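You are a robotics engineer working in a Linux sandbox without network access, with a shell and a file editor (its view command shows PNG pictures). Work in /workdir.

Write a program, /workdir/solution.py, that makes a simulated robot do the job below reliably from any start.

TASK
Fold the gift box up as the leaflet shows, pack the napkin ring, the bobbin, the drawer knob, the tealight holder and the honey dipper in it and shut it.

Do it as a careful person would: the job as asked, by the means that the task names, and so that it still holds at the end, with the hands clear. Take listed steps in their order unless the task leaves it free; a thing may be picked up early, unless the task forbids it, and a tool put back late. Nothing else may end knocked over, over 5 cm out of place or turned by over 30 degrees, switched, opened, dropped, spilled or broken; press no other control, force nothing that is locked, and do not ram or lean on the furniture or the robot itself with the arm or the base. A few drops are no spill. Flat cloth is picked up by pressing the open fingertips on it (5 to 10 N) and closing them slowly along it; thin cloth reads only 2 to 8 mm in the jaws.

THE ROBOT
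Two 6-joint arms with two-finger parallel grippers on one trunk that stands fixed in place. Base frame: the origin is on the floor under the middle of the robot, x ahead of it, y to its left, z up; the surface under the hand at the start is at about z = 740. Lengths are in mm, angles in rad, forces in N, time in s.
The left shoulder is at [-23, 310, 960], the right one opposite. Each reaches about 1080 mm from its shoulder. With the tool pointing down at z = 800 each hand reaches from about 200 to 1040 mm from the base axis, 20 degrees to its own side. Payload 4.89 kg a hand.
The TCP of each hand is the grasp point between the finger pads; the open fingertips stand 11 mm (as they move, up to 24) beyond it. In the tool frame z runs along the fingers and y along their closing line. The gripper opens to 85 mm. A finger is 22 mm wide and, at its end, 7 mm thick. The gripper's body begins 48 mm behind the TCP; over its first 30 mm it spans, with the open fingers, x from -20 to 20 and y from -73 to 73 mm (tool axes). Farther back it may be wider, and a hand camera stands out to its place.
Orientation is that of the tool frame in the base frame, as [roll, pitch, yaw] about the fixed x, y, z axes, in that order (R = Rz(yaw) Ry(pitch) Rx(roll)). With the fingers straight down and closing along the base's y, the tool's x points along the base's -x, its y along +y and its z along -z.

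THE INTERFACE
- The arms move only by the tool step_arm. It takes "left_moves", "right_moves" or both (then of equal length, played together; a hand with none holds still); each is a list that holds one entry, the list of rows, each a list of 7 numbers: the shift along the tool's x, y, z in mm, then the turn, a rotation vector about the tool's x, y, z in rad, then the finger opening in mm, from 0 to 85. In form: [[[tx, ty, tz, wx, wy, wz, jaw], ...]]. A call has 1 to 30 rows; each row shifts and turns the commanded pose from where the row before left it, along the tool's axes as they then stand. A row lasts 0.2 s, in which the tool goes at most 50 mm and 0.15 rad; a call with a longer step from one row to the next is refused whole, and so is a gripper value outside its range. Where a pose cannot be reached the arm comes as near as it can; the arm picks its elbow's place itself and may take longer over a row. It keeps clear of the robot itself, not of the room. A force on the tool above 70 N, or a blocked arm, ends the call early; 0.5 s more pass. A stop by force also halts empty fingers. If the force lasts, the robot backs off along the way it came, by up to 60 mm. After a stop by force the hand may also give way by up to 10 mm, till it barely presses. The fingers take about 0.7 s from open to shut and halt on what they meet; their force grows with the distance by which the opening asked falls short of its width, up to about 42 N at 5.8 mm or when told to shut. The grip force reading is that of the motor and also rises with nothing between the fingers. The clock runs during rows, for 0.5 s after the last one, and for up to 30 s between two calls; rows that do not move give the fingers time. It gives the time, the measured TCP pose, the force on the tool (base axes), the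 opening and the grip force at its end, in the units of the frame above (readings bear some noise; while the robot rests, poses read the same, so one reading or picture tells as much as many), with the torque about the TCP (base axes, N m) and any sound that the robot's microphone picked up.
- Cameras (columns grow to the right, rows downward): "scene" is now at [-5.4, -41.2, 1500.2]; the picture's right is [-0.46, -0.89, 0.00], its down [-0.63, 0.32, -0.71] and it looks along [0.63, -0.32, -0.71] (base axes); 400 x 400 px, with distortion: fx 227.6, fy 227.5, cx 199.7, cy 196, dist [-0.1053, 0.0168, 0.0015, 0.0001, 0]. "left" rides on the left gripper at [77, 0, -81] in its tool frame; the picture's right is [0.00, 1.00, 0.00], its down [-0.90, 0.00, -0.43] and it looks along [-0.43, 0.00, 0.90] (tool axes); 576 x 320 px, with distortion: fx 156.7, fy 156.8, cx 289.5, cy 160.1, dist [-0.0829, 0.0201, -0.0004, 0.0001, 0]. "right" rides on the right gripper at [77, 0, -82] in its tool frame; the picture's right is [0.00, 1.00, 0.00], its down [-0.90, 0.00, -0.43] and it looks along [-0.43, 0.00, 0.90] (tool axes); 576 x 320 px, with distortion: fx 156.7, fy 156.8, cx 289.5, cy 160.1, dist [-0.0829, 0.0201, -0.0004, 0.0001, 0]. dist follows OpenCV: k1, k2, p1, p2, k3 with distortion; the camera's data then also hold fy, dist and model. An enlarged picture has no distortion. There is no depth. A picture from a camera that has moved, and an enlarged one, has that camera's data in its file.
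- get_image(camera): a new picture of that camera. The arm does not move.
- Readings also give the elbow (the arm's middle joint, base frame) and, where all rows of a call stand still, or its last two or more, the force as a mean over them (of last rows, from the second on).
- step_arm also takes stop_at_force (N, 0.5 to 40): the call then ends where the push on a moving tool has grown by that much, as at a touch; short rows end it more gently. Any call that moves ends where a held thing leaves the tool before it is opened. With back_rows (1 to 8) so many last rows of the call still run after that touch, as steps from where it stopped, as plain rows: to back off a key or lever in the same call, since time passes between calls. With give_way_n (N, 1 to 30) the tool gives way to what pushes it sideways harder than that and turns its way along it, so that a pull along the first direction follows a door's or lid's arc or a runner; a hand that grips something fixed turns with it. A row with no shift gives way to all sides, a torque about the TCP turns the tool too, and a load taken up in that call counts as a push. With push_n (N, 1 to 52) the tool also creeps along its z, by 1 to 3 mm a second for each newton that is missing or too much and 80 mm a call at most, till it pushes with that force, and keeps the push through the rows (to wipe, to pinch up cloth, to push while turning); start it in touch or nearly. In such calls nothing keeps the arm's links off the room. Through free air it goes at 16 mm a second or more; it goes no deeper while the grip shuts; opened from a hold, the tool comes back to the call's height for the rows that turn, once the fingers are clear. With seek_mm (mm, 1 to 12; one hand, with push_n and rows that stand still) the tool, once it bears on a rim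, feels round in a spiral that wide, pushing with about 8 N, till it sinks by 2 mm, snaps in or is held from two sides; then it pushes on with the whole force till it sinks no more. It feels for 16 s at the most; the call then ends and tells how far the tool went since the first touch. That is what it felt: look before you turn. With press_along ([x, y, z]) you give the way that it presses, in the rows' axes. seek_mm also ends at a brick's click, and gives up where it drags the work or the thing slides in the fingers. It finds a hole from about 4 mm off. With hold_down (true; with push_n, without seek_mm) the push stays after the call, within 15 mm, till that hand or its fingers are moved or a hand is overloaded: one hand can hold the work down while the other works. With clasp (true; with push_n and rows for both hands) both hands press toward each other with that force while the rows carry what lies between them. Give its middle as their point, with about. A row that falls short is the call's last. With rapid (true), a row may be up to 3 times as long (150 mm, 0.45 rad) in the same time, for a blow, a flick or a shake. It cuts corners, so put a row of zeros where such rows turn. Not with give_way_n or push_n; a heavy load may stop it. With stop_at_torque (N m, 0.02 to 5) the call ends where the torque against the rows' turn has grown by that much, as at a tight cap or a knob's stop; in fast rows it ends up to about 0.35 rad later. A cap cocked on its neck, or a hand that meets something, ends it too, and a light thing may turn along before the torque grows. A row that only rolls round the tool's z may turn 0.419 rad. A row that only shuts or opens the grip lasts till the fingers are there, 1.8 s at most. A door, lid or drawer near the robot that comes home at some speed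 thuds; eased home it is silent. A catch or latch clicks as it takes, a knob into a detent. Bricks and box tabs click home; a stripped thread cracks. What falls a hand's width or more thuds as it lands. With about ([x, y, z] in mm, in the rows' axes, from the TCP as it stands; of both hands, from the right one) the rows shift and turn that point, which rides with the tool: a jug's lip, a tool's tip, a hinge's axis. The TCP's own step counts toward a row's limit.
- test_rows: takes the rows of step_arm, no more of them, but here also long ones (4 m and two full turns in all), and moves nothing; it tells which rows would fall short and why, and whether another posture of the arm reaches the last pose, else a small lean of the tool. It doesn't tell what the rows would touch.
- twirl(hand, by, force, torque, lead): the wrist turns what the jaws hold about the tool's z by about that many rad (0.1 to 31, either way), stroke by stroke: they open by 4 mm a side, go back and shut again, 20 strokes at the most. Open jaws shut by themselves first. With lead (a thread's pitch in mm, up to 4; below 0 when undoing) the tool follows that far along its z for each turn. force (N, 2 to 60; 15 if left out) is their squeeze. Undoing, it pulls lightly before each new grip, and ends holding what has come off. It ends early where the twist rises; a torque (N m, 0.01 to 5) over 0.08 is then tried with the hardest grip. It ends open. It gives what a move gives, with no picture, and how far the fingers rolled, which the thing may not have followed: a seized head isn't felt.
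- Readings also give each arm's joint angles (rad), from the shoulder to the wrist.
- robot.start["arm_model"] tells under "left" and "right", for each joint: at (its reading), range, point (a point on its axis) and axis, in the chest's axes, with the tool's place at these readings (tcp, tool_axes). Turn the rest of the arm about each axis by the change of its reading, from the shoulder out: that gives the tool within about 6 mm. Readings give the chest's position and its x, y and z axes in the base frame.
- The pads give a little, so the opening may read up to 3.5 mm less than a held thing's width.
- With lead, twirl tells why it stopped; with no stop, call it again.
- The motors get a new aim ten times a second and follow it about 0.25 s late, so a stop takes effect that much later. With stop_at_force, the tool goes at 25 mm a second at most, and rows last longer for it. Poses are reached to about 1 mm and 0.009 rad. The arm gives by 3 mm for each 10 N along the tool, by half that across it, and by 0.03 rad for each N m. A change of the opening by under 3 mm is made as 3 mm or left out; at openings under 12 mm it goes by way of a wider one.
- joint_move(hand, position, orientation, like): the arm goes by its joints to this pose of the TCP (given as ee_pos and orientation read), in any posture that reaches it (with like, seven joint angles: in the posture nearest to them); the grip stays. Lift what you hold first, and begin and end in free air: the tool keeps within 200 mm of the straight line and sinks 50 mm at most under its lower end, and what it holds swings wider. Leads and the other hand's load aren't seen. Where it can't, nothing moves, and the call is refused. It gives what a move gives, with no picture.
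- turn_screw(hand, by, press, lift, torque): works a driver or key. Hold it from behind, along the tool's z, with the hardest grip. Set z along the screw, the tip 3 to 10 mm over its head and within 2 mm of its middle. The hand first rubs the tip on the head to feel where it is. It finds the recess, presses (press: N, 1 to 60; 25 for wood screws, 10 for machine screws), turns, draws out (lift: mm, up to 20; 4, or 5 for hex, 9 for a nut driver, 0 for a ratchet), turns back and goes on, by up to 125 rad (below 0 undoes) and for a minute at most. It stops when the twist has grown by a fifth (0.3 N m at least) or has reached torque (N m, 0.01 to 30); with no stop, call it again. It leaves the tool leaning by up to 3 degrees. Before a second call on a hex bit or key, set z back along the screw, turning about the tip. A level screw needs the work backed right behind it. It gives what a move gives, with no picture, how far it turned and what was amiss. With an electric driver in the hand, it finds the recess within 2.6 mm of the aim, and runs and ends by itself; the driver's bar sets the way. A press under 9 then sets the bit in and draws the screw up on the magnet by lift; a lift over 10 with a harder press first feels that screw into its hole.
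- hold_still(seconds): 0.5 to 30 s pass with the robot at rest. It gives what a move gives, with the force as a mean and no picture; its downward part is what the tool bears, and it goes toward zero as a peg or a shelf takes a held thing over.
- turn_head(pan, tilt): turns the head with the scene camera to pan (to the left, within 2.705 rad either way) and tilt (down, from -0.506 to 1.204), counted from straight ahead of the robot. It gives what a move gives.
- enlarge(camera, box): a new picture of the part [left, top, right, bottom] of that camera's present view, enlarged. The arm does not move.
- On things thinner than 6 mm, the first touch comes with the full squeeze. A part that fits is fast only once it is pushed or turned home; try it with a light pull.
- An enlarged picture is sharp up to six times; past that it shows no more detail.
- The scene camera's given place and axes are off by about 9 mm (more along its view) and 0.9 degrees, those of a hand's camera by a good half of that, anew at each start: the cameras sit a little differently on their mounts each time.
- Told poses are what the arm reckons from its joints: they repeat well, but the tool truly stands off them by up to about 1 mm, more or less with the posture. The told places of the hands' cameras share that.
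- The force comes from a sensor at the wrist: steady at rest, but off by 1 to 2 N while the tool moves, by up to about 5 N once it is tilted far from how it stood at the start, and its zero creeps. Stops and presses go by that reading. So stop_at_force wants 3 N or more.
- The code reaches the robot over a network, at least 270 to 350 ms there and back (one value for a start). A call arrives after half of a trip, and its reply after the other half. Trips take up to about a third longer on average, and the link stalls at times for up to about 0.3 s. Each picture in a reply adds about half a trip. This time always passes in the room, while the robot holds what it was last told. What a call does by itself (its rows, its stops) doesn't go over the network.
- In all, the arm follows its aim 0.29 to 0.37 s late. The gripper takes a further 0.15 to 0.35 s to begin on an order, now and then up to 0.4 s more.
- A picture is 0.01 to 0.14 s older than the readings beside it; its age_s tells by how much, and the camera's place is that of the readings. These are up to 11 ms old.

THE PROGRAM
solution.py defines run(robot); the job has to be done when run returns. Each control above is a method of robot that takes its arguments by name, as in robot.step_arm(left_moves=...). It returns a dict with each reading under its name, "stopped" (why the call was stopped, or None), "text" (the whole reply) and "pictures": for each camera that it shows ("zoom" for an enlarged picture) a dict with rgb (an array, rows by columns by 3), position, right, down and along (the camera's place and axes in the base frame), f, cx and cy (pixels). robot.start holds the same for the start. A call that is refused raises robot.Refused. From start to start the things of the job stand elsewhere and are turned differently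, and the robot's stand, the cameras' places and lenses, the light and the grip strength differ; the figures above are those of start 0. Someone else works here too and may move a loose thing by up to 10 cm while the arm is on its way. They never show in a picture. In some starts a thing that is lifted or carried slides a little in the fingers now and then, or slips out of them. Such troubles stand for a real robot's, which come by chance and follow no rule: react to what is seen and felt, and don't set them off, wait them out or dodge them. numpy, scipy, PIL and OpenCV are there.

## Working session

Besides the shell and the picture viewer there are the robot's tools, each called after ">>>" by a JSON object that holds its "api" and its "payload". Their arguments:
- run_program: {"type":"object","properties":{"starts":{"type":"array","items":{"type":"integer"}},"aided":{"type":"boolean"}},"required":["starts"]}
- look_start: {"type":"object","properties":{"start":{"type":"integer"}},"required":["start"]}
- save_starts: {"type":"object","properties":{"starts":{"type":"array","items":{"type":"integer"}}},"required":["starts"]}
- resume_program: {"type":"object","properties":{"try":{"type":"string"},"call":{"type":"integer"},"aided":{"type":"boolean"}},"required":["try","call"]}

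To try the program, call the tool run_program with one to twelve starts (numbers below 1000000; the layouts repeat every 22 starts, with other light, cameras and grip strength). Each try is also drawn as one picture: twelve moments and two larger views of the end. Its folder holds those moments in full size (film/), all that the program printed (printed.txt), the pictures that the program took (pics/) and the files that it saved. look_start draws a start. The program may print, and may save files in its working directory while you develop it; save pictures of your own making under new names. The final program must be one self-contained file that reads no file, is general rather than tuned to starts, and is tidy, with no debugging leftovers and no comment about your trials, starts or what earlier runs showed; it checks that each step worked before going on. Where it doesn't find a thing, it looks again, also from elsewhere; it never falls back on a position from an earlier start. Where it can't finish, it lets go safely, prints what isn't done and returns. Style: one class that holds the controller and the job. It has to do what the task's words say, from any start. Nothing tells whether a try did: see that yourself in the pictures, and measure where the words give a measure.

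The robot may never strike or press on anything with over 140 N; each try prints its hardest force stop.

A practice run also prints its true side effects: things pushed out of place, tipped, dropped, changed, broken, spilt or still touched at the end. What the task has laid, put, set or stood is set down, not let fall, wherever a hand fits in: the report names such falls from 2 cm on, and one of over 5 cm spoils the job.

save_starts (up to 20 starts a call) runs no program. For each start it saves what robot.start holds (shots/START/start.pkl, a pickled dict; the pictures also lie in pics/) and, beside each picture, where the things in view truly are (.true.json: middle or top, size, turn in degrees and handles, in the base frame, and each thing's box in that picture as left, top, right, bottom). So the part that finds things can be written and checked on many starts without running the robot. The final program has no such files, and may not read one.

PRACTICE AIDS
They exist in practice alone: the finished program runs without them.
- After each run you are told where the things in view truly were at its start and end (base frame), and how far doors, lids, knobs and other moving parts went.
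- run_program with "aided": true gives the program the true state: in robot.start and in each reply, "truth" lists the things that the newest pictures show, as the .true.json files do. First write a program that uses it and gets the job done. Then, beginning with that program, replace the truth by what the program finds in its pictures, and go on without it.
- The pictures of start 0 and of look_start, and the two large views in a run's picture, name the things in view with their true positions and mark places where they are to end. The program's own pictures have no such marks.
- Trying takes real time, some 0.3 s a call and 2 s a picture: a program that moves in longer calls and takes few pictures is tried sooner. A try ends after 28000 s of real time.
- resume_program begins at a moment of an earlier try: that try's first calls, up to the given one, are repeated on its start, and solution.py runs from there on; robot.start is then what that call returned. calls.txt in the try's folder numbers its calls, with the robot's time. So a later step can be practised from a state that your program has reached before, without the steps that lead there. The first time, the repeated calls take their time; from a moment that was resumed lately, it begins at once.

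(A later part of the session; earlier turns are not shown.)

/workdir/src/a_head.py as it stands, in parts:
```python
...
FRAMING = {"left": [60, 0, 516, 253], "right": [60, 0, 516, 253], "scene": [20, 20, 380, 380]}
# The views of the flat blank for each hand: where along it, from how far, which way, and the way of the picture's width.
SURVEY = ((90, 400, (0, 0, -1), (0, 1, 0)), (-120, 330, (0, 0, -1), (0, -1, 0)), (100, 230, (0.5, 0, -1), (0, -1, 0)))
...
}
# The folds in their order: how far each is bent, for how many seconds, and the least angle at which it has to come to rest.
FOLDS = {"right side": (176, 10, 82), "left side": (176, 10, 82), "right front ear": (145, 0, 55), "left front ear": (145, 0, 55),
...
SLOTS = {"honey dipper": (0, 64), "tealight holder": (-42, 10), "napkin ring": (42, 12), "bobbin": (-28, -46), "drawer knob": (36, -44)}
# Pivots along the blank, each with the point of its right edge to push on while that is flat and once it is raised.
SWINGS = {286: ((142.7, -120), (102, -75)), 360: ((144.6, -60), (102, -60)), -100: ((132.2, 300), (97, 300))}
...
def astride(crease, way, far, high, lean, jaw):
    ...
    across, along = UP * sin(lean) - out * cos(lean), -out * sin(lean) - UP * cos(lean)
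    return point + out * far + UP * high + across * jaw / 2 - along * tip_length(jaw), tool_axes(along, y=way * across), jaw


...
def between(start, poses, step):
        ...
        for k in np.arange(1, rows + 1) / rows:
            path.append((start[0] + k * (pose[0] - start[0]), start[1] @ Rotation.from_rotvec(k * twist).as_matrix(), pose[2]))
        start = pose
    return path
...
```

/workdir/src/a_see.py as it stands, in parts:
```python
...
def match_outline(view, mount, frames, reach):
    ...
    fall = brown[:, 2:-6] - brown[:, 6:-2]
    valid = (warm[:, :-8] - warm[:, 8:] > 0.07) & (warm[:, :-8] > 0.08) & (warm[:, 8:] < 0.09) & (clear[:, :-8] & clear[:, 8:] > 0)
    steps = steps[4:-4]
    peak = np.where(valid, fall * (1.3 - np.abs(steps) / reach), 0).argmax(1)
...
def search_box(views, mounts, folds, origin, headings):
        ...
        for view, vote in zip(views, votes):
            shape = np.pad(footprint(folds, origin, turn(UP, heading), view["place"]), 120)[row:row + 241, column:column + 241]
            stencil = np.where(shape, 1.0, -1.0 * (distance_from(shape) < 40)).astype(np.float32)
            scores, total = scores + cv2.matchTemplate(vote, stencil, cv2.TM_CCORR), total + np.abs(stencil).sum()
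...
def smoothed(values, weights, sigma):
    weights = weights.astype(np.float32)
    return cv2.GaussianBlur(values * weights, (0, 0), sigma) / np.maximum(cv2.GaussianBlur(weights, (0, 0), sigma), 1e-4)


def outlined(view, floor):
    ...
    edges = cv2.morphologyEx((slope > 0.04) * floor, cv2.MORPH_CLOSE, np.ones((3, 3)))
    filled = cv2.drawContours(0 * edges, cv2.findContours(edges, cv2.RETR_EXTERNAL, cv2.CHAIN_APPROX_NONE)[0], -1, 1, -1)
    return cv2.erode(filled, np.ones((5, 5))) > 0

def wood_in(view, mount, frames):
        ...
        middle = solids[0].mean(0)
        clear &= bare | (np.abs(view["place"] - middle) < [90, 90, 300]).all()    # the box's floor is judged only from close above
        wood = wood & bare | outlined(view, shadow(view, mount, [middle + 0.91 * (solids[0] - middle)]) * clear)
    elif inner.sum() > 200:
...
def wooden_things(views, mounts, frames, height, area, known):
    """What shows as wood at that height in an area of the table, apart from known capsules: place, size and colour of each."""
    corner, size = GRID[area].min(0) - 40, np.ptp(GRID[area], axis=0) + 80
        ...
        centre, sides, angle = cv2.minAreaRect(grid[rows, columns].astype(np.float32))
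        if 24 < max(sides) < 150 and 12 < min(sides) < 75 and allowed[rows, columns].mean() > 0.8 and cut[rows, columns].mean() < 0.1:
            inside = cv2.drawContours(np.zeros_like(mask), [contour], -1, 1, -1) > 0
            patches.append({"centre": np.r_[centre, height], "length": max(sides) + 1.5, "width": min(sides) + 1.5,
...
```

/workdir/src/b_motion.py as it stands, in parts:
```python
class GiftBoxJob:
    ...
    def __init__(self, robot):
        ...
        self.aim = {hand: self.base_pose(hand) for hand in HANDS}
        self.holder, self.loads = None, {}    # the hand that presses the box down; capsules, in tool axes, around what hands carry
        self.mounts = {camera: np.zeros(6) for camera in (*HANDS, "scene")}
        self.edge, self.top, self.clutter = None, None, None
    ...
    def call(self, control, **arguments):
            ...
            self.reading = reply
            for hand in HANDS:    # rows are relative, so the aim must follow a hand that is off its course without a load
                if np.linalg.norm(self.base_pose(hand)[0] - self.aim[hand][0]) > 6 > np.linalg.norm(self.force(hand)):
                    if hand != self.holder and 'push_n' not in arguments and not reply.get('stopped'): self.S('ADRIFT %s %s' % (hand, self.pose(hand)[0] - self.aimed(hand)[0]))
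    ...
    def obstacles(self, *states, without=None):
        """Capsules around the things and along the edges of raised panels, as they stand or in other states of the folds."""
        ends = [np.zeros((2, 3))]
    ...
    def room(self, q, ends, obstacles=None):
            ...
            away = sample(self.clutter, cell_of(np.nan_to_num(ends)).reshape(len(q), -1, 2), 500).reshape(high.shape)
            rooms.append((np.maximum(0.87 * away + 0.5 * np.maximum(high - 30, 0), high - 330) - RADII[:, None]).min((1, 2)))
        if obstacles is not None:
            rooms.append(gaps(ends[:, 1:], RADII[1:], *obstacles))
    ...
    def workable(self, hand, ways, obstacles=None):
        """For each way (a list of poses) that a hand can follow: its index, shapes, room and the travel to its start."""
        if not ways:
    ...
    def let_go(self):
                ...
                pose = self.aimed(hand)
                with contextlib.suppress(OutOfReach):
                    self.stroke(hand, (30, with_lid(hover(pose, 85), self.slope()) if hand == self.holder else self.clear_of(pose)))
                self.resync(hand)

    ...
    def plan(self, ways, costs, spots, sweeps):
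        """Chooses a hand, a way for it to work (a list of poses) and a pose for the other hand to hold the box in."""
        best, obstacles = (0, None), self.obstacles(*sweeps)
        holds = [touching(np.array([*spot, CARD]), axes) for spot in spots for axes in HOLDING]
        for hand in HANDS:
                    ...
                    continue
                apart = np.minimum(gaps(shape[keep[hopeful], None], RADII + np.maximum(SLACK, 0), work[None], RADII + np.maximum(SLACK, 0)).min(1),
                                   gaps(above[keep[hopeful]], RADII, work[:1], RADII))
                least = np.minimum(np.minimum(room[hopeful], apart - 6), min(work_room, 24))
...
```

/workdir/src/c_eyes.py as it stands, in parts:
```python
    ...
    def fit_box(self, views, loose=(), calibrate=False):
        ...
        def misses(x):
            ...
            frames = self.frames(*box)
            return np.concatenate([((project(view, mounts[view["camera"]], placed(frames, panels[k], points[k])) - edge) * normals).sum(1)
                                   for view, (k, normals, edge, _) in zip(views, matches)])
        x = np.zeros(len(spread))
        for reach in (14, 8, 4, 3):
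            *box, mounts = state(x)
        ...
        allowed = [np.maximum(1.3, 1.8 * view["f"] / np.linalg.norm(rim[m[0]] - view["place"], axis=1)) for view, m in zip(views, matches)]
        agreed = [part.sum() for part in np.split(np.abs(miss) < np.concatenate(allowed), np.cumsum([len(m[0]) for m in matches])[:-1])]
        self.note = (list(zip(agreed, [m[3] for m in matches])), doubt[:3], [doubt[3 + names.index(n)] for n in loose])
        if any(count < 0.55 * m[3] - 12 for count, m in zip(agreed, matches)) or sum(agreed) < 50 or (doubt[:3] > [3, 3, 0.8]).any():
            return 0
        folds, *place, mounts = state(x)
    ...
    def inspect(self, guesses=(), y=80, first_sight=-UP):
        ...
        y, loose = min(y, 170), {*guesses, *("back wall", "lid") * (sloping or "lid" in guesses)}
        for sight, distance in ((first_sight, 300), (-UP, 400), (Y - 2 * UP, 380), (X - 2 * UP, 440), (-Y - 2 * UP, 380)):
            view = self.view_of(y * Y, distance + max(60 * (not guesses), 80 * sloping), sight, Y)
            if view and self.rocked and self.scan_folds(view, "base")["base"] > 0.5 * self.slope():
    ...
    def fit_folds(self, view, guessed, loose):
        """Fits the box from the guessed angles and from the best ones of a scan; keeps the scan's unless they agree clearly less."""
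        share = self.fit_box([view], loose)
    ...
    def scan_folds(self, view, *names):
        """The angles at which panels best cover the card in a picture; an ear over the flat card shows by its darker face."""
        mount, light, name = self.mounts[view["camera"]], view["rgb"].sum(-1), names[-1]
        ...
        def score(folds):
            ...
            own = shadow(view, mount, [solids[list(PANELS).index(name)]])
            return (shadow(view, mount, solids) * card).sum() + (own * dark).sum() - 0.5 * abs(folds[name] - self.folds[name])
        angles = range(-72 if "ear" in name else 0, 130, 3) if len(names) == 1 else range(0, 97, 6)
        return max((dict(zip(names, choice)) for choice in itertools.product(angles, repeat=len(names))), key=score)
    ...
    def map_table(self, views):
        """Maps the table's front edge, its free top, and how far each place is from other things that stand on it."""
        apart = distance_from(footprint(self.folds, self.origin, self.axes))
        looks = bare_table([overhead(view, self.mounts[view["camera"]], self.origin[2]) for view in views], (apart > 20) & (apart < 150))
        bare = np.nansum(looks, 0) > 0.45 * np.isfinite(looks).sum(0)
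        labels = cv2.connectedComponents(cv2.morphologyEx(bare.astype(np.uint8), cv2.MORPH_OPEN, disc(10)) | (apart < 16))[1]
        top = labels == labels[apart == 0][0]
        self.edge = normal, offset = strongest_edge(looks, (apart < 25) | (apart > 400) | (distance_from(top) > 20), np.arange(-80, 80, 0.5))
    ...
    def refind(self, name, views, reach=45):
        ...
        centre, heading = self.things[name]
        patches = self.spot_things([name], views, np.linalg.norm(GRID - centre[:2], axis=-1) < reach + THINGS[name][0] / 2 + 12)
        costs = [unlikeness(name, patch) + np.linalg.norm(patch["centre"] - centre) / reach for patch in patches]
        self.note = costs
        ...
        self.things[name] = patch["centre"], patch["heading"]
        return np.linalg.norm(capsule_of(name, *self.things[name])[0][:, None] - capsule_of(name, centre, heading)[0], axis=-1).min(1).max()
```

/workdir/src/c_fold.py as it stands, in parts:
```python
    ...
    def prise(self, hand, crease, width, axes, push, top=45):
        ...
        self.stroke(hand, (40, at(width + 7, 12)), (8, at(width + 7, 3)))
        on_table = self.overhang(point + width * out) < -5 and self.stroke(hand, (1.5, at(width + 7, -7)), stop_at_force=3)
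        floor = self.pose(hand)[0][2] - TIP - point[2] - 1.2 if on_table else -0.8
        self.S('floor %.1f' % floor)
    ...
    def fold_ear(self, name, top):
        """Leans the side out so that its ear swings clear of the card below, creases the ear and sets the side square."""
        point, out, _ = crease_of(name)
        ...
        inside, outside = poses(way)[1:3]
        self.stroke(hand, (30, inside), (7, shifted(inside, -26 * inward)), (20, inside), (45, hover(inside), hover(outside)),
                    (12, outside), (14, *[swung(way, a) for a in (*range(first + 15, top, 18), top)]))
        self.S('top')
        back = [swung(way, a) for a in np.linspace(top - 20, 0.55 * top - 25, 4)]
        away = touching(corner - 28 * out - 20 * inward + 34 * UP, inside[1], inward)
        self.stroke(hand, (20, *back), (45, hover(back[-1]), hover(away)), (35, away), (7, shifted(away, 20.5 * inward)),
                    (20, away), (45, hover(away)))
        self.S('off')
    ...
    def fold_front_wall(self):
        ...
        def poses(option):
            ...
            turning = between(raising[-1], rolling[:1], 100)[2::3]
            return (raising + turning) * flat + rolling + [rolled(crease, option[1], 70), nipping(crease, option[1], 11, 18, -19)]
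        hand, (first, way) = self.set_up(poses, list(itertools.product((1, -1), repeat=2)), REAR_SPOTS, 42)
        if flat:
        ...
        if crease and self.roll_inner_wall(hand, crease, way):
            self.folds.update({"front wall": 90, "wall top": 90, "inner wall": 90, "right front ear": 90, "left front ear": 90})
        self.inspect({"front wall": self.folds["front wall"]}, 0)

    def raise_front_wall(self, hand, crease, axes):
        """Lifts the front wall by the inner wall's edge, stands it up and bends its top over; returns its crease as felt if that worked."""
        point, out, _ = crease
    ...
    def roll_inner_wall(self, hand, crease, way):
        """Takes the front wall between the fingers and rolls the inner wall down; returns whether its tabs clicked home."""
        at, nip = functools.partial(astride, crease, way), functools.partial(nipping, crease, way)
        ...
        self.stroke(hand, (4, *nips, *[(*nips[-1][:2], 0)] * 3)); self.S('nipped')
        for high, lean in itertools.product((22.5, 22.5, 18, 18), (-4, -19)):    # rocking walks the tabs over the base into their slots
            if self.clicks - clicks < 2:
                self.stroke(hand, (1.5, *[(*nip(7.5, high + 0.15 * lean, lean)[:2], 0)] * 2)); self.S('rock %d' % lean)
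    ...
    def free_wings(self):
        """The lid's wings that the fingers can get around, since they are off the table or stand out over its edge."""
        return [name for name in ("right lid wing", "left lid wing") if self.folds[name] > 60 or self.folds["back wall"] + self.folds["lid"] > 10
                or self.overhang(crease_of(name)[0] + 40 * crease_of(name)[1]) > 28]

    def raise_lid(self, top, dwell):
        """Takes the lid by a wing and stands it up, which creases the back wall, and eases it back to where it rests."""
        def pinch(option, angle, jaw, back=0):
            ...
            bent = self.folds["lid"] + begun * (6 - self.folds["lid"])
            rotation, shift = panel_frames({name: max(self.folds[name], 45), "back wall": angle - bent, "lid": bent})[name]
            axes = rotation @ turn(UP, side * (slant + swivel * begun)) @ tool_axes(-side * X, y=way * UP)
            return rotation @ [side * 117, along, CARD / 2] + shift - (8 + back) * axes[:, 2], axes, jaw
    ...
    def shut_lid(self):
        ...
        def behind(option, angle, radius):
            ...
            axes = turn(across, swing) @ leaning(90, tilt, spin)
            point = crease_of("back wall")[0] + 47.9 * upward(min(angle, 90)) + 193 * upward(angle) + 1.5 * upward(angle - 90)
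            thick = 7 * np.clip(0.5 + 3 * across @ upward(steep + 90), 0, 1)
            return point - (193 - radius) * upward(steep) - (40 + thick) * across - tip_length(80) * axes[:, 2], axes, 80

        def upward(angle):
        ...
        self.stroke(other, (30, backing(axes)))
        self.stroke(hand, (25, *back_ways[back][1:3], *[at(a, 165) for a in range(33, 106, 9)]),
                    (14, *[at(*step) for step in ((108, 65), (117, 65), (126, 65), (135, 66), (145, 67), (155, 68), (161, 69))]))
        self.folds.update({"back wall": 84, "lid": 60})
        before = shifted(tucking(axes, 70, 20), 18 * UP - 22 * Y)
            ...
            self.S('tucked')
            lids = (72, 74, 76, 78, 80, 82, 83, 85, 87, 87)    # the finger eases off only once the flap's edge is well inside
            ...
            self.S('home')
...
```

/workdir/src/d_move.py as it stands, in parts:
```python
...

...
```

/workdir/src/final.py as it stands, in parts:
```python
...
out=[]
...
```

```bash
cd /workdir/src; mkdir -p old/pre_tidy; cp a_head.py a_see.py b_motion.py c_eyes.py c_fold.py d_move.py e_job.py old/pre_tidy/; cat > /tmp/e2.py <<'EOF'
from ed import *
f='a_head.py'
sub(f,"# The views of the flat blank for each hand: where along it, from how far, which way, and the way of the picture's width.",
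      "# Each hand's views of the flat blank: where along it, from how far, which way, and the way of the picture's width.")
between(f,"# The folds in their order","# Pivots along the blank",'''# The folds in their order: how far each is bent, for how many seconds, and the least angle at which it has to rest.
FOLDS = {"right side": (176, 10, 82), "left side": (176, 10, 82),
         "right front ear": (145, 0, 55), "left front ear": (145, 0, 55),
         "right back ear": (162, 0, 55), "left back ear": (162, 0, 55),
         "front wall": (140, 4, 82), "back wall": (94, 3, 27),
         "right lid wing": (180, 1, 90), "lid flap": (135, 0, 52), "left lid wing": (180, 1, 90)}
# The things to pack, in that order: length, width, brightness and warmth of colour, and the place for each in the box.
THINGS = {"honey dipper": (123, 23, 310, 0.19), "tealight holder": (55, 55, 350, 0.18),
          "napkin ring": (44, 44, 235, 0.26), "bobbin": (33, 33, 450, 0.11), "drawer knob": (34, 34, 215, 0.12)}
SLOTS = {"honey dipper": (0, 64), "tealight holder": (-42, 10), "napkin ring": (42, 12),
         "bobbin": (-28, -46), "drawer knob": (36, -44)}
''')
sub(f,'''    return point + out * far + UP * high + across * jaw / 2 - along * tip_length(jaw), tool_axes(along, y=way * across), jaw
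''','''    place = point + out * far + UP * high + across * jaw / 2 - along * tip_length(jaw)
    return place, tool_axes(along, y=way * across), jaw
''')
sub(f,'''            path.append((start[0] + k * (pose[0] - start[0]), start[1] @ Rotation.from_rotvec(k * twist).as_matrix(), pose[2]))
''','''            axes = start[1] @ Rotation.from_rotvec(k * twist).as_matrix()
            path.append((start[0] + k * (pose[0] - start[0]), axes, pose[2]))
''')
f='a_see.py'
sub(f,'''    valid = (warm[:, :-8] - warm[:, 8:] > 0.07) & (warm[:, :-8] > 0.08) & (warm[:, 8:] < 0.09) & (clear[:, :-8] & clear[:, 8:] > 0)
''','''    inner, outer = warm[:, :-8], warm[:, 8:]
    valid = (inner - outer > 0.07) & (inner > 0.08) & (outer < 0.09) & (clear[:, :-8] & clear[:, 8:] > 0)
''')
sub(f,'''            shape = np.pad(footprint(folds, origin, turn(UP, heading), view["place"]), 120)[row:row + 241, column:column + 241]
''','''            covered = np.pad(footprint(folds, origin, turn(UP, heading), view["place"]), 120)
            shape = covered[row:row + 241, column:column + 241]
''')
sub(f,'''    return cv2.GaussianBlur(values * weights, (0, 0), sigma) / np.maximum(cv2.GaussianBlur(weights, (0, 0), sigma), 1e-4)
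''','''    total = cv2.GaussianBlur(weights, (0, 0), sigma)
    return cv2.GaussianBlur(values * weights, (0, 0), sigma) / np.maximum(total, 1e-4)
''')
sub(f,'''    filled = cv2.drawContours(0 * edges, cv2.findContours(edges, cv2.RETR_EXTERNAL, cv2.CHAIN_APPROX_NONE)[0], -1, 1, -1)
''','''    contours = cv2.findContours(edges, cv2.RETR_EXTERNAL, cv2.CHAIN_APPROX_NONE)[0]
    filled = cv2.drawContours(0 * edges, contours, -1, 1, -1)
''')
sub(f,'''        clear &= bare | (np.abs(view["place"] - middle) < [90, 90, 300]).all()    # the box's floor is judged only from close above
''','''        # The box's floor is judged only from close above.
        clear &= bare | (np.abs(view["place"] - middle) < [90, 90, 300]).all()
''')
sub(f,'"""What shows as wood at that height in an area of the table, apart from known capsules: place, size and colour of each."""',
      '"""Place, size and colour of what shows as wood at that height in an area, apart from known capsules."""')
sub(f,'''        if 24 < max(sides) < 150 and 12 < min(sides) < 75 and allowed[rows, columns].mean() > 0.8 and cut[rows, columns].mean() < 0.1:
''','''        whole = allowed[rows, columns].mean() > 0.8 and cut[rows, columns].mean() < 0.1
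        if whole and 24 < max(sides) < 150 and 12 < min(sides) < 75:
''')
f='b_motion.py'
sub(f,'''        self.holder, self.loads = None, {}    # the hand that presses the box down; capsules, in tool axes, around what hands carry
''','''        self.holder = None    # the hand that presses the box down
        self.loads = {}    # capsules, in tool axes, around what the hands carry
''')
sub(f,'''            for hand in HANDS:    # rows are relative, so the aim must follow a hand that is off its course without a load
''','''            for hand in HANDS:    # rows are relative, so the aim must follow an unloaded hand that is off its course
''')
sub(f,'"""Capsules around the things and along the edges of raised panels, as they stand or in other states of the folds."""',
      '"""Capsules around the things and along raised panels\' edges, as they stand or in other states of the folds."""')
sub(f,'"""For each way (a list of poses) that a hand can follow: its index, shapes, room and the travel to its start."""',
      '"""For each way (a list of poses) that a hand can follow: its index, shapes, room and travel to its start."""')
sub(f,'''            rooms.append((np.maximum(0.87 * away + 0.5 * np.maximum(high - 30, 0), high - 330) - RADII[:, None]).min((1, 2)))
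''','''            apart = np.maximum(0.87 * away + 0.5 * np.maximum(high - 30, 0), high - 330)
            rooms.append((apart - RADII[:, None]).min((1, 2)))
''')
sub(f,'''                with contextlib.suppress(OutOfReach):
                    self.stroke(hand, (30, with_lid(hover(pose, 85), self.slope()) if hand == self.holder else self.clear_of(pose)))
''','''                lifted = with_lid(hover(pose, 85), self.slope()) if hand == self.holder else self.clear_of(pose)
                with contextlib.suppress(OutOfReach):
                    self.stroke(hand, (30, lifted))
''')
sub(f,'''                apart = np.minimum(gaps(shape[keep[hopeful], None], RADII + np.maximum(SLACK, 0), work[None], RADII + np.maximum(SLACK, 0)).min(1),
''','''                apart = np.minimum(gaps(shape[keep[hopeful], None], wide, work[None], wide).min(1),
''')
sub(f,'''        best, obstacles = (0, None), self.obstacles(*sweeps)
''','''        best, obstacles, wide = (0, None), self.obstacles(*sweeps), RADII + np.maximum(SLACK, 0)
''')
f='c_eyes.py'
sub(f,'''            return np.concatenate([((project(view, mounts[view["camera"]], placed(frames, panels[k], points[k])) - edge) * normals).sum(1)
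                                   for view, (k, normals, edge, _) in zip(views, matches)])
''','''            return np.concatenate([
                ((project(view, mounts[view["camera"]], placed(frames, panels[k], points[k])) - edge) * normals).sum(1)
                for view, (k, normals, edge, _) in zip(views, matches)])
''')
sub(f,'''        agreed = [part.sum() for part in np.split(np.abs(miss) < np.concatenate(allowed), np.cumsum([len(m[0]) for m in matches])[:-1])]
''','''        close = np.abs(miss) < np.concatenate(allowed)
        agreed = [part.sum() for part in np.split(close, np.cumsum([len(m[0]) for m in matches])[:-1])]
''')
sub(f,'''        if any(count < 0.55 * m[3] - 12 for count, m in zip(agreed, matches)) or sum(agreed) < 50 or (doubt[:3] > [3, 3, 0.8]).any():
''','''        belied = any(count < 0.55 * m[3] - 12 for count, m in zip(agreed, matches))
        if belied or sum(agreed) < 50 or (doubt[:3] > [3, 3, 0.8]).any():
''')
sub(f,'''        for sight, distance in ((first_sight, 300), (-UP, 400), (Y - 2 * UP, 380), (X - 2 * UP, 440), (-Y - 2 * UP, 380)):
''','''        sights = (first_sight, 300), (-UP, 400), (Y - 2 * UP, 380), (X - 2 * UP, 440), (-Y - 2 * UP, 380)
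        for sight, distance in sights:
''')
sub(f,'"""Fits the box from the guessed angles and from the best ones of a scan; keeps the scan\'s unless they agree clearly less."""',
      '"""Fits the box from the guessed angles and from a scan\'s; keeps the scan\'s unless they agree clearly less."""')
sub(f,'"""The angles at which panels best cover the card in a picture; an ear over the flat card shows by its darker face."""',
      '"""The angles at which panels best cover the card in a picture; an ear over flat card shows by its shade."""')
sub(f,'''            return (shadow(view, mount, solids) * card).sum() + (own * dark).sum() - 0.5 * abs(folds[name] - self.folds[name])
''','''            cover = (shadow(view, mount, solids) * card).sum() + (own * dark).sum()
            return cover - 0.5 * abs(folds[name] - self.folds[name])
''')
sub(f,'''        labels = cv2.connectedComponents(cv2.morphologyEx(bare.astype(np.uint8), cv2.MORPH_OPEN, disc(10)) | (apart < 16))[1]
''','''        bare = cv2.morphologyEx(bare.astype(np.uint8), cv2.MORPH_OPEN, disc(10))
        labels = cv2.connectedComponents(bare | (apart < 16))[1]
''')
sub(f,'''        patches = self.spot_things([name], views, np.linalg.norm(GRID - centre[:2], axis=-1) < reach + THINGS[name][0] / 2 + 12)
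''','''        near = np.linalg.norm(GRID - centre[:2], axis=-1) < reach + THINGS[name][0] / 2 + 12
        patches = self.spot_things([name], views, near)
''')
sub(f,'''        return np.linalg.norm(capsule_of(name, *self.things[name])[0][:, None] - capsule_of(name, centre, heading)[0], axis=-1).min(1).max()
''','''        now, before = capsule_of(name, *self.things[name])[0], capsule_of(name, centre, heading)[0]
        return np.linalg.norm(now[:, None] - before, axis=-1).min(1).max()
''')
f='c_fold.py'
sub(f,'''        on_table = self.overhang(point + width * out) < -5 and self.stroke(hand, (1.5, at(width + 7, -7)), stop_at_force=3)
''','''        inland = self.overhang(point + width * out) < -5
        on_table = inland and self.stroke(hand, (1.5, at(width + 7, -7)), stop_at_force=3)
''')
sub(f,'"""Leans the side out so that its ear swings clear of the card below, creases the ear and sets the side square."""',
      '"""Leans the side out so that its ear clears the card below, creases the ear and sets the side square."""')
sub(f,'''        self.stroke(hand, (30, inside), (7, shifted(inside, -26 * inward)), (20, inside), (45, hover(inside), hover(outside)),
                    (12, outside), (14,''','''        self.stroke(hand, (30, inside), (7, shifted(inside, -26 * inward)), (20, inside),
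                    (45, hover(inside), hover(outside)), (12, outside),
                    (14,''')
sub(f,'''(35, away), (7, shifted(away, 20.5 * inward)),
                    (20, away),''','''(35, away),
                    (7, shifted(away, 20.5 * inward)), (20, away),''')
sub(f,'''            return (raising + turning) * flat + rolling + [rolled(crease, option[1], 70), nipping(crease, option[1], 11, 18, -19)]
''','''            tucking = [rolled(crease, option[1], 70), nipping(crease, option[1], 11, 18, -19)]
            return (raising + turning) * flat + rolling + tucking
''')
sub(f,'''            self.folds.update({"front wall": 90, "wall top": 90, "inner wall": 90, "right front ear": 90, "left front ear": 90})
''','''            locked = "front wall", "wall top", "inner wall", "right front ear", "left front ear"
            self.folds.update(dict.fromkeys(locked, 90))
''')
sub(f,'"""Lifts the front wall by the inner wall\'s edge, stands it up and bends its top over; returns its crease as felt if that worked."""',
      '"""Stands the front wall up and bends its top over; returns its crease as felt if that worked."""')
sub(f,'"""Takes the front wall between the fingers and rolls the inner wall down; returns whether its tabs clicked home."""',
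      '"""Takes the front wall between the fingers and rolls the inner wall down; returns whether its tabs clicked."""')
sub(f,'''        for high, lean in itertools.product((22.5, 22.5, 18, 18), (-4, -19)):    # rocking walks the tabs over the base into their slots
''','''        # Rocking walks the tabs over the base into their slots.
        for high, lean in itertools.product((22.5, 22.5, 18, 18), (-4, -19)):
''')
sub(f,'''        return [name for name in ("right lid wing", "left lid wing") if self.folds[name] > 60 or self.folds["back wall"] + self.folds["lid"] > 10
                or self.overhang''','''        lifted = self.folds["back wall"] + self.folds["lid"] > 10
        return [name for name in ("right lid wing", "left lid wing") if lifted or self.folds[name] > 60
                or self.overhang''')
sub(f,'"""Takes the lid by a wing and stands it up, which creases the back wall, and eases it back to where it rests."""',
      '"""Stands the lid up by a wing, which creases the back wall, and eases it back to where it rests."""')
sub(f,'''            rotation, shift = panel_frames({name: max(self.folds[name], 45), "back wall": angle - bent, "lid": bent})[name]
''','''            folds = {name: max(self.folds[name], 45), "back wall": angle - bent, "lid": bent}
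            rotation, shift = panel_frames(folds)[name]
''')
sub(f,'''            point = crease_of("back wall")[0] + 47.9 * upward(min(angle, 90)) + 193 * upward(angle) + 1.5 * upward(angle - 90)
''','''            hinge = crease_of("back wall")[0] + 47.9 * upward(min(angle, 90))
            point = hinge + 193 * upward(angle) + 1.5 * upward(angle - 90)
''')
sub(f,'''            return point - (193 - radius) * upward(steep) - (40 + thick) * across - tip_length(80) * axes[:, 2], axes, 80
''','''            place = point - (193 - radius) * upward(steep) - (40 + thick) * across - tip_length(80) * axes[:, 2]
            return place, axes, 80
''')
sub(f,'''        self.stroke(hand, (25, *back_ways[back][1:3], *[at(a, 165) for a in range(33, 106, 9)]),
                    (14, *[at(*step) for step in ((108, 65), (117, 65), (126, 65), (135, 66), (145, 67), (155, 68), (161, 69))]))
''','''        over = (108, 65), (117, 65), (126, 65), (135, 66), (145, 67), (155, 68), (161, 69)
        self.stroke(hand, (25, *back_ways[back][1:3], *[at(a, 165) for a in range(33, 106, 9)]),
                    (14, *[at(*step) for step in over]))
''')
sub(f,'''            lids = (72, 74, 76, 78, 80, 82, 83, 85, 87, 87)    # the finger eases off only once the flap's edge is well inside
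''','''            # The finger eases off only once the flap's edge is well inside.
            lids = (72, 74, 76, 78, 80, 82, 83, 85, 87, 87)
''')
sub(f,'''            if contact(self.pose(other))[2] + self.force(other)[2] / 4 < 52.8:    # a flap that lies on the wall holds the lid higher
''','''            # A flap that lies on the wall holds the lid higher.
            if contact(self.pose(other))[2] + self.force(other)[2] / 4 < 52.8:
''')
f='d_move.py'
sub(f,'''        for heading, tilt, way, twist in itertools.product(range(0, 360, 20), (0, 15, 25, 35, 45, 58), (1, -1), (0, *twists)):
''','''        options = itertools.product(range(0, 360, 20), (0, 15, 25, 35, 45, 58), (1, -1), (0, *twists))
        for heading, tilt, way, twist in options:
''')
sub(f,'''                place = centre + (floor - 2) * UP + axes @ [(11 - depth) * np.clip(3 * axes[2, 0], -1, 1), 0, depth - tip_length(width)]
''','''                aside = (11 - depth) * np.clip(3 * axes[2, 0], -1, 1)
                place = centre + (floor - 2) * UP + axes @ [aside, 0, depth - tip_length(width)]
''')
sub(f,'"""A hand with the poses in which it takes a thing and sets it down at one of the places (centre, headings, cost)."""',
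      '"""A hand and its poses for taking a thing and setting it down at one of the places (centre, headings, cost)."""'.replace('A hand and its poses for taking a thing and setting it down at','A hand and its poses for taking a thing and setting it at'))
sub(f,'''        floor = CARD * (sample(distance_from(footprint(self.folds, self.origin, self.axes)), cell_of(self.things[name][0][None, None]))[0, 0] < 30)
''','''        apart = distance_from(footprint(self.folds, self.origin, self.axes))
        floor = CARD * (sample(apart, cell_of(self.things[name][0][None, None]))[0, 0] < 30)
''')
sub(f,'"""Takes a thing to one of the places, or back if that is not free after all, and sees where it has come to lie."""',
      '"""Takes a thing to one of the places, or back if that is not free after all, and sees where it lies then."""')
sub(f,'"""Places for a thing on the bare table, well apart from the box and the other things, the nearest to near first."""',
      '"""Places for a thing on the bare table, well apart from the box and the other things, the nearest first."""')
sub(f,'''            self.carry(name, lambda: self.free_places(name, np.minimum(apart, distance_from(now) + 20), self.thing(name)[0]))
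''','''            room = np.minimum(apart, distance_from(now) + 20)
            self.carry(name, lambda: self.free_places(name, room, self.thing(name)[0]))
''')
sub(f,'"""For the blank at this place: how far it has to go inward, along the table\'s edge and round; 0 where it is near enough."""',
      '"""How far the blank at this place has to go inward, along the table\'s edge and round; 0 where near enough."""')
sub(f,'''        options = [option for option in itertools.product((0, -60, 60), (0, -50, 50), range(0, 360, 30), (0, 20, 35), (0, 180))
                   if self.overhang(np.array([*option[:2], 0])) < -15]
''','''        options = itertools.product((0, -60, 60), (0, -50, 50), range(0, 360, 30), (0, 20, 35), (0, 180))
        options = [option for option in options if self.overhang(np.array([*option[:2], 0])) < -15]
''')
sub(f,'''            found, waiting = [], [other for other in THINGS if other != name and not (other in self.things and self.is_inside(other))]
''','''            inside = [other for other in self.things if self.is_inside(other)]
            found, waiting = [], [other for other in THINGS if other != name and other not in inside]
''')
sub(f,'''                    found.append((place, angles, np.linalg.norm(place[:2] - SLOTS[name]) / 2 + np.maximum(crowding, 0).sum()))
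''','''                    cost = np.linalg.norm(place[:2] - SLOTS[name]) / 2 + np.maximum(crowding, 0).sum()
                    found.append((place, angles, cost))
''')
sub('final.py',"compile(s,'solution.py','exec')","from wrap import wrap\ns=wrap(s)\ncompile(s,'solution.py','exec')")
sub('dev.py',"'settled','rocked')","'settled','rocked','fallen')")
EOF
PYTHONPATH=. python3 /tmp/e2.py && python3 final.py; awk 'length>120{print NR": "$0}' ../solution.py; wc -l ../solution.py; grep -n "inner\b" a_see.py | head -20
```

```text
1901 ../solution.py
83:    inner, outer = warm[:, :-8], warm[:, 8:]
84:    valid = (inner - outer > 0.07) & (inner > 0.08) & (outer < 0.09) & (clear[:, :-8] & clear[:, 8:] > 0)
196:    inner = (cv2.erode(card, np.ones((7, 7))) > 0) & clear & (light > 110)
204:    elif inner.sum() > 200:
205:        plain = inner & (np.abs(tint - np.median(tint[inner])) < 0.025)
209:        wood &= bare | (tint > np.median(tint[inner]) + 0.04) | (light > 1.17 * usual) | (light < 0.45 * usual)
```

```bash
cd /workdir/src; sed -i 's/^SEED,NBOX,BLIND.*/SEED,NBOX,BLIND,NLOST,NDROP,WHERE=2,1,0.6,1,2,(0.5,0.7,0.8,0.9,1)/' x28.py; ./go.sh "x28.py x27.py"; cat ../my/sum.sh; python3 -c "print([(n,n%22) for n in range(500020,500032)])"
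```

```text
#!/bin/bash
# sum.sh runprefix: digest of each try
for d in /workdir/runs/$1*; do echo "## $(basename $d)"; grep -E '^== |PRINT|WRONG|NOT YET|Traceback|Error|passed its|heard|^final|^stopped|FAILED|left the tool' $d/log.txt | sed -E 's/stops so far: [0-9]+, the hardest at [0-9]+ N//; s/ \(the readings are from.*//; s/; the commanded.*//; s/  +/ /g; s/^== ([a-z ]+) #([0-9]+) t=.*/=\1#\2/' | python3 -c "
import sys
last=None
for l in sys.stdin:
    l=l.rstrip()
    if l.startswith('='): last=l; continue
    if 'click, click' in l or 'fit [' in l and 'FAILED' in l and '$F'=='' : continue
    print((last or '   ')+' '+l[:${W:-170}]); last=None
"; done
[(500020, 4), (500021, 5), (500022, 6), (500023, 7), (500024, 8), (500025, 9), (500026, 10), (500027, 11), (500028, 12), (500029, 13), (500030, 14), (500031, 15)]
```

>>> {"api": "run_program", "payload": {"starts": [500020,500021,500022,500023,500024,500025,500026,500027,500028,500029,500030,500031], "aided": true}}

```text
start 500020: the program ran to its end; ended at 1408 s after 584 calls; force stops 0; side effects: carousel hub was pushed out of place; napkin ring was let fall 3 cm into its place; picture: runs/090_start500020/film.png
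truly, at the start (base frame, mm): gift box middle [618.0, -179.0, 741.0], turned 22.0 degrees; napkin ring middle [669.0, -522.0, 751.0], turned -101.0 degrees; gift box inside top [617.0, -178.0, 743.0], turned 22.0 degrees; bobbin middle [820.0, -598.0, 752.0], turned 119.0 degrees; drawer knob middle [853.0, -504.0, 752.0], turned -8.0 degrees; tealight holder middle [693.0, -419.0, 751.0], turned -27.0 degrees; honey dipper middle [586.0, -500.0, 751.0], turned 117.0 degrees; gift box back wall middle [571.0, -63.0, 741.0], turned to -0.0 degrees (shut 90.0, open 0.0); gift box lid middle [526.0, 49.0, 741.0], turned to 0.0 degrees (shut 90.0, open 0.0); gift box right back ear middle [683.0, -18.0, 741.0], turned to 0.0 degrees (shut 90.0, open 0.0); gift box right lid wing middle [627.0, 94.0, 741.0], turned to 0.0 degrees (shut 90.0, open 0.0); gift box left lid wing middle [421.0, 11.0, 741.0], turned to 0.0 degrees (shut 90.0, open 0.0); gift box left back ear middle [459.0, -108.0, 741.0], turned to 0.0 degrees (shut 90.0, open 0.0); gift box lid flap middle [482.0, 157.0, 741.0], turned to 0.0 degrees (shut 90.0, open 0.0); gift box right side middle [730.0, -134.0, 741.0], turned to 0.0 degrees (shut 90.0, open 0.0); gift box left side middle [506.0, -224.0, 741.0], turned to 0.0 degrees (shut 90.0, open 0.0)
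truly, at the end (base frame, mm): gift box middle [576.0, -198.0, 741.0], turned -2.0 degrees; napkin ring middle [631.0, -318.0, 761.0], turned 156.0 degrees; gift box inside top [576.0, -197.0, 743.0], turned -2.0 degrees; bobbin middle [548.0, -229.0, 755.0], turned -120.0 degrees; drawer knob middle [573.0, -363.0, 752.0], turned 98.0 degrees; tealight holder middle [533.0, -179.0, 754.0], turned 75.0 degrees; honey dipper middle [580.0, -126.0, 752.0], turned 177.0 degrees; vane middle [545.0, 483.0, 768.0], turned -90.0 degrees; vane middle [601.0, 483.0, 768.0], turned -90.0 degrees; vane middle [657.0, 483.0, 768.0], turned -90.0 degrees
truly, parts that move: gift box back wall turns from 90 (shut) to 0 (open) degrees: -0 at the start, -0 to 90.5 on the way, 50.9 at the end; gift box lid turns from 90 (shut) to 0 (open) degrees: 0 at the start, -2.1 to 89.9 on the way, 54.5 at the end; gift box right back ear turns from 90 (shut) to 0 (open) degrees: 0 at the start, -77.7 to 156.5 on the way, 86.4 at the end; gift box right lid wing turns from 90 (shut) to 0 (open) degrees: 0 at the start, 0 to 172 on the way, 96.2 at the end; gift box left lid wing turns from 90 (shut) to 0 (open) degrees: 0 at the start, 0 to 172 on the way, 97.6 at the end; gift box left back ear turns from 90 (shut) to 0 (open) degrees: 0 at the start, -75.9 to 159.8 on the way, 86.4 at the end; gift box lid flap turns from 90 (shut) to 0 (open) degrees: 0 at the start, 0 to 129.7 on the way, 26.1 at the end; gift box right side turns from 90 (shut) to 0 (open) degrees: 0 at the start, 0 to 160.5 on the way, 89.2 at the end
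Trying again: something is in a hand's way.
Trying again: the honey dipper slipped out of the fingers.
Trying again: the napkin ring slipped out of the fingers.
Trying again: the flap does not go in behind the front wall.
Trying again: no hand can take the drawer knob to its place.
Trying again: the box is not where it was.
Trying again: not all the things are to be seen.
Trying again: the box is not where it was.
Trying again: no hand can take the drawer knob to its place.
Trying again: no hand can take the drawer knob to its place.
Not done: shut

start 500021: the program ran to its end; ended at 1062 s after 433 calls; force stops 0; side effects: bobbin was dropped, not set down; drawer knob was dropped, not set down; bobbin was let fall 7 cm into its place; drawer knob was let fall 6 cm into its place; picture: runs/090_start500021/film.png
truly, at the start (base frame, mm): gift box middle [699.0, 420.0, 742.0], turned 23.0 degrees; napkin ring middle [845.0, 39.0, 751.0], turned -7.0 degrees; gift box inside top [698.0, 421.0, 743.0], turned 23.0 degrees; bobbin middle [939.0, 270.0, 752.0], turned 171.0 degrees; drawer knob middle [973.0, 146.0, 752.0], turned -112.0 degrees; tealight holder middle [1026.0, 200.0, 751.0], turned -174.0 degrees; honey dipper middle [882.0, 130.0, 751.0], turned -31.0 degrees; gift box left back ear middle [539.0, 489.0, 742.0], turned to -0.0 degrees (shut 90.0, open 0.0); gift box left lid wing middle [500.0, 608.0, 741.0], turned to 0.0 degrees (shut 90.0, open 0.0); gift box back wall middle [650.0, 536.0, 742.0], turned to -0.1 degrees (shut 90.0, open 0.0); gift box left side middle [587.0, 373.0, 742.0], turned to -0.0 degrees (shut 90.0, open 0.0); gift box lid middle [604.0, 647.0, 741.0], turned to 0.1 degrees (shut 90.0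, open 0.0); gift box left front ear middle [636.0, 256.0, 742.0], turned to -0.0 degrees (shut 90.0, open 0.0); gift box lid flap middle [559.0, 754.0, 741.0], turned to -0.0 degrees (shut 90.0, open 0.0); gift box right back ear middle [762.0, 582.0, 742.0], turned to -0.0 degrees (shut 90.0, open 0.0); gift box right lid wing middle [705.0, 693.0, 741.0], turned to 0.0 degrees (shut 90.0, open 0.0)
truly, at the end (base frame, mm): gift box middle [611.0, 314.0, 741.0], turned 46.0 degrees; napkin ring middle [632.0, 353.0, 754.0], turned 53.0 degrees; gift box inside top [610.0, 315.0, 743.0], turned 46.0 degrees; bobbin middle [624.0, 262.0, 755.0], turned -145.0 degrees; drawer knob middle [695.0, 296.0, 755.0], turned -118.0 degrees; tealight holder middle [561.0, 328.0, 765.0], turned 93.0 degrees; honey dipper middle [568.0, 357.0, 754.0], turned 43.0 degrees; gift box lid flap middle [389.0, 531.0, 878.0], turned to 66.4 degrees (shut 90.0, open 0.0); gift box right lid wing middle [515.0, 533.0, 830.0], turned to 96.9 degrees (shut 90.0, open 0.0); gift box lid middle [448.0, 473.0, 812.0], turned to -1.9 degrees (shut 90.0, open 0.0); gift box left lid wing middle [390.0, 405.0, 830.0], turned to 97.6 degrees (shut 90.0, open 0.0); gift box back wall middle [523.0, 399.0, 754.0], turned to 30.6 degrees (shut 90.0, open 0.0); gift box right back ear middle [587.0, 435.0, 766.0], turned to 83.4 degrees (shut 90.0, open 0.0); gift box left back ear middle [490.0, 334.0, 765.0], turned to 85.0 degrees (shut 90.0, open 0.0)
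truly, parts that move: gift box left back ear turns from 90 (shut) to 0 (open) degrees: -0 at the start, -73.8 to 159.8 on the way, 85 at the end; gift box left lid wing turns from 90 (shut) to 0 (open) degrees: 0 at the start, 0 to 172 on the way, 97.6 at the end; gift box back wall turns from 90 (shut) to 0 (open) degrees: -0.1 at the start, -0.1 to 34.5 on the way, 30.6 at the end; gift box left side turns from 90 (shut) to 0 (open) degrees: -0 at the start, -0 to 159.3 on the way, 89.9 at the end; gift box lid turns from 90 (shut) to 0 (open) degrees: 0.1 at the start, -1.9 to 13.3 on the way, -1.9 at the end; gift box left front ear turns from 90 (shut) to 0 (open) degrees: -0 at the start, -73.8 to 144 on the way, 89.6 at the end; gift box lid flap turns from 90 (shut) to 0 (open) degrees: -0 at the start, -0 to 129.7 on the way, 66.4 at the end; gift box right back ear turns from 90 (shut) to 0 (open) degrees: -0 at the start, -78.9 to 158.4 on the way, 83.4 at the end
Trying again: the bobbin slipped out of the fingers.
Trying again: the drawer knob slipped out of the fingers.
Trying again: no hand can take the drawer knob to its place.
Trying again: no hand can take the drawer knob to its place.
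Trying again: no hand can take the drawer knob to its place.
Trying again: no hand can take the drawer knob to its place.
Trying again: no hand can take the drawer knob to its place.
Trying again: no hand can take the drawer knob to its place.
Not done: drawer knob; shut

start 500022: the program ran to its end; ended at 956 s after 391 calls; force stops 1, the hardest at 78 N; side effects: none; picture: runs/090_start500022/film.png
truly, at the start (base frame, mm): gift box middle [801.0, 324.0, 741.0], turned 26.0 degrees; napkin ring middle [886.0, 77.0, 751.0], turned -81.0 degrees; gift box inside top [801.0, 325.0, 743.0], turned 26.0 degrees; bobbin middle [988.0, 106.0, 752.0], turned -123.0 degrees; drawer knob middle [998.0, 261.0, 754.0], turned 143.0 degrees; tealight holder middle [948.0, 5.0, 751.0], turned -142.0 degrees; honey dipper middle [1083.0, 193.0, 751.0], turned -175.0 degrees; gift box left lid wing middle [593.0, 500.0, 741.0], turned to 0.0 degrees (shut 90.0, open 0.0); gift box left back ear middle [638.0, 384.0, 741.0], turned to 0.0 degrees (shut 90.0, open 0.0); gift box lid middle [694.0, 545.0, 741.0], turned to 0.0 degrees (shut 90.0, open 0.0); gift box back wall middle [747.0, 437.0, 741.0], turned to -0.0 degrees (shut 90.0, open 0.0); gift box left side middle [693.0, 271.0, 741.0], turned to 0.0 degrees (shut 90.0, open 0.0); gift box lid flap middle [643.0, 650.0, 741.0], turned to 0.0 degrees (shut 90.0, open 0.0)
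truly, at the end (base frame, mm): gift box middle [594.0, 276.0, 741.0], turned 44.0 degrees; gift box inside top [593.0, 277.0, 743.0], turned 44.0 degrees; drawer knob middle [648.0, 269.0, 755.0], turned 156.0 degrees; honey dipper middle [547.0, 320.0, 754.0], turned 43.0 degrees; gift box right back ear middle [576.0, 395.0, 766.0], turned to 89.4 degrees (shut 90.0, open 0.0); gift box back wall middle [523.0, 350.0, 766.0], turned to 87.5 degrees (shut 90.0, open 0.0)
truly, parts that move: gift box left lid wing turns from 90 (shut) to 0 (open) degrees: 0 at the start, 0 to 172 on the way, 96.9 at the end; gift box left back ear turns from 90 (shut) to 0 (open) degrees: 0 at the start, -75.1 to 160.1 on the way, 89.4 at the end; gift box lid turns from 90 (shut) to 0 (open) degrees: 0 at the start, -1.7 to 93.2 on the way, 93.2 at the end; gift box back wall turns from 90 (shut) to 0 (open) degrees: -0 at the start, -0 to 90.5 on the way, 87.5 at the end; gift box left side turns from 90 (shut) to 0 (open) degrees: 0 at the start, 0 to 159.7 on the way, 90 at the end; gift box lid flap turns from 90 (shut) to 0 (open) degrees: 0 at the start, 0 to 130.2 on the way, 86.5 at the end; gift box right back ear turns from 90 (shut) to 0 (open) degrees: 0 at the start, -78.9 to 158.9 on the way, 89.4 at the end; gift box right side turns from 90 (shut) to 0 (open) degrees: -0 at the start, -0 to 161.1 on the way, 89.1 at the end
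Trying again: a hand ran into something.
Trying again: the napkin ring slipped out of the fingers.
Trying again: the bobbin slipped out of the fingers.
The box is folded, packed and shut.

start 500023: the program ran to its end; ended at 1055 s after 436 calls; force stops 0; side effects: bobbin was dropped, not set down; bobbin was let fall 8 cm into its place; picture: runs/090_start500023/film.png
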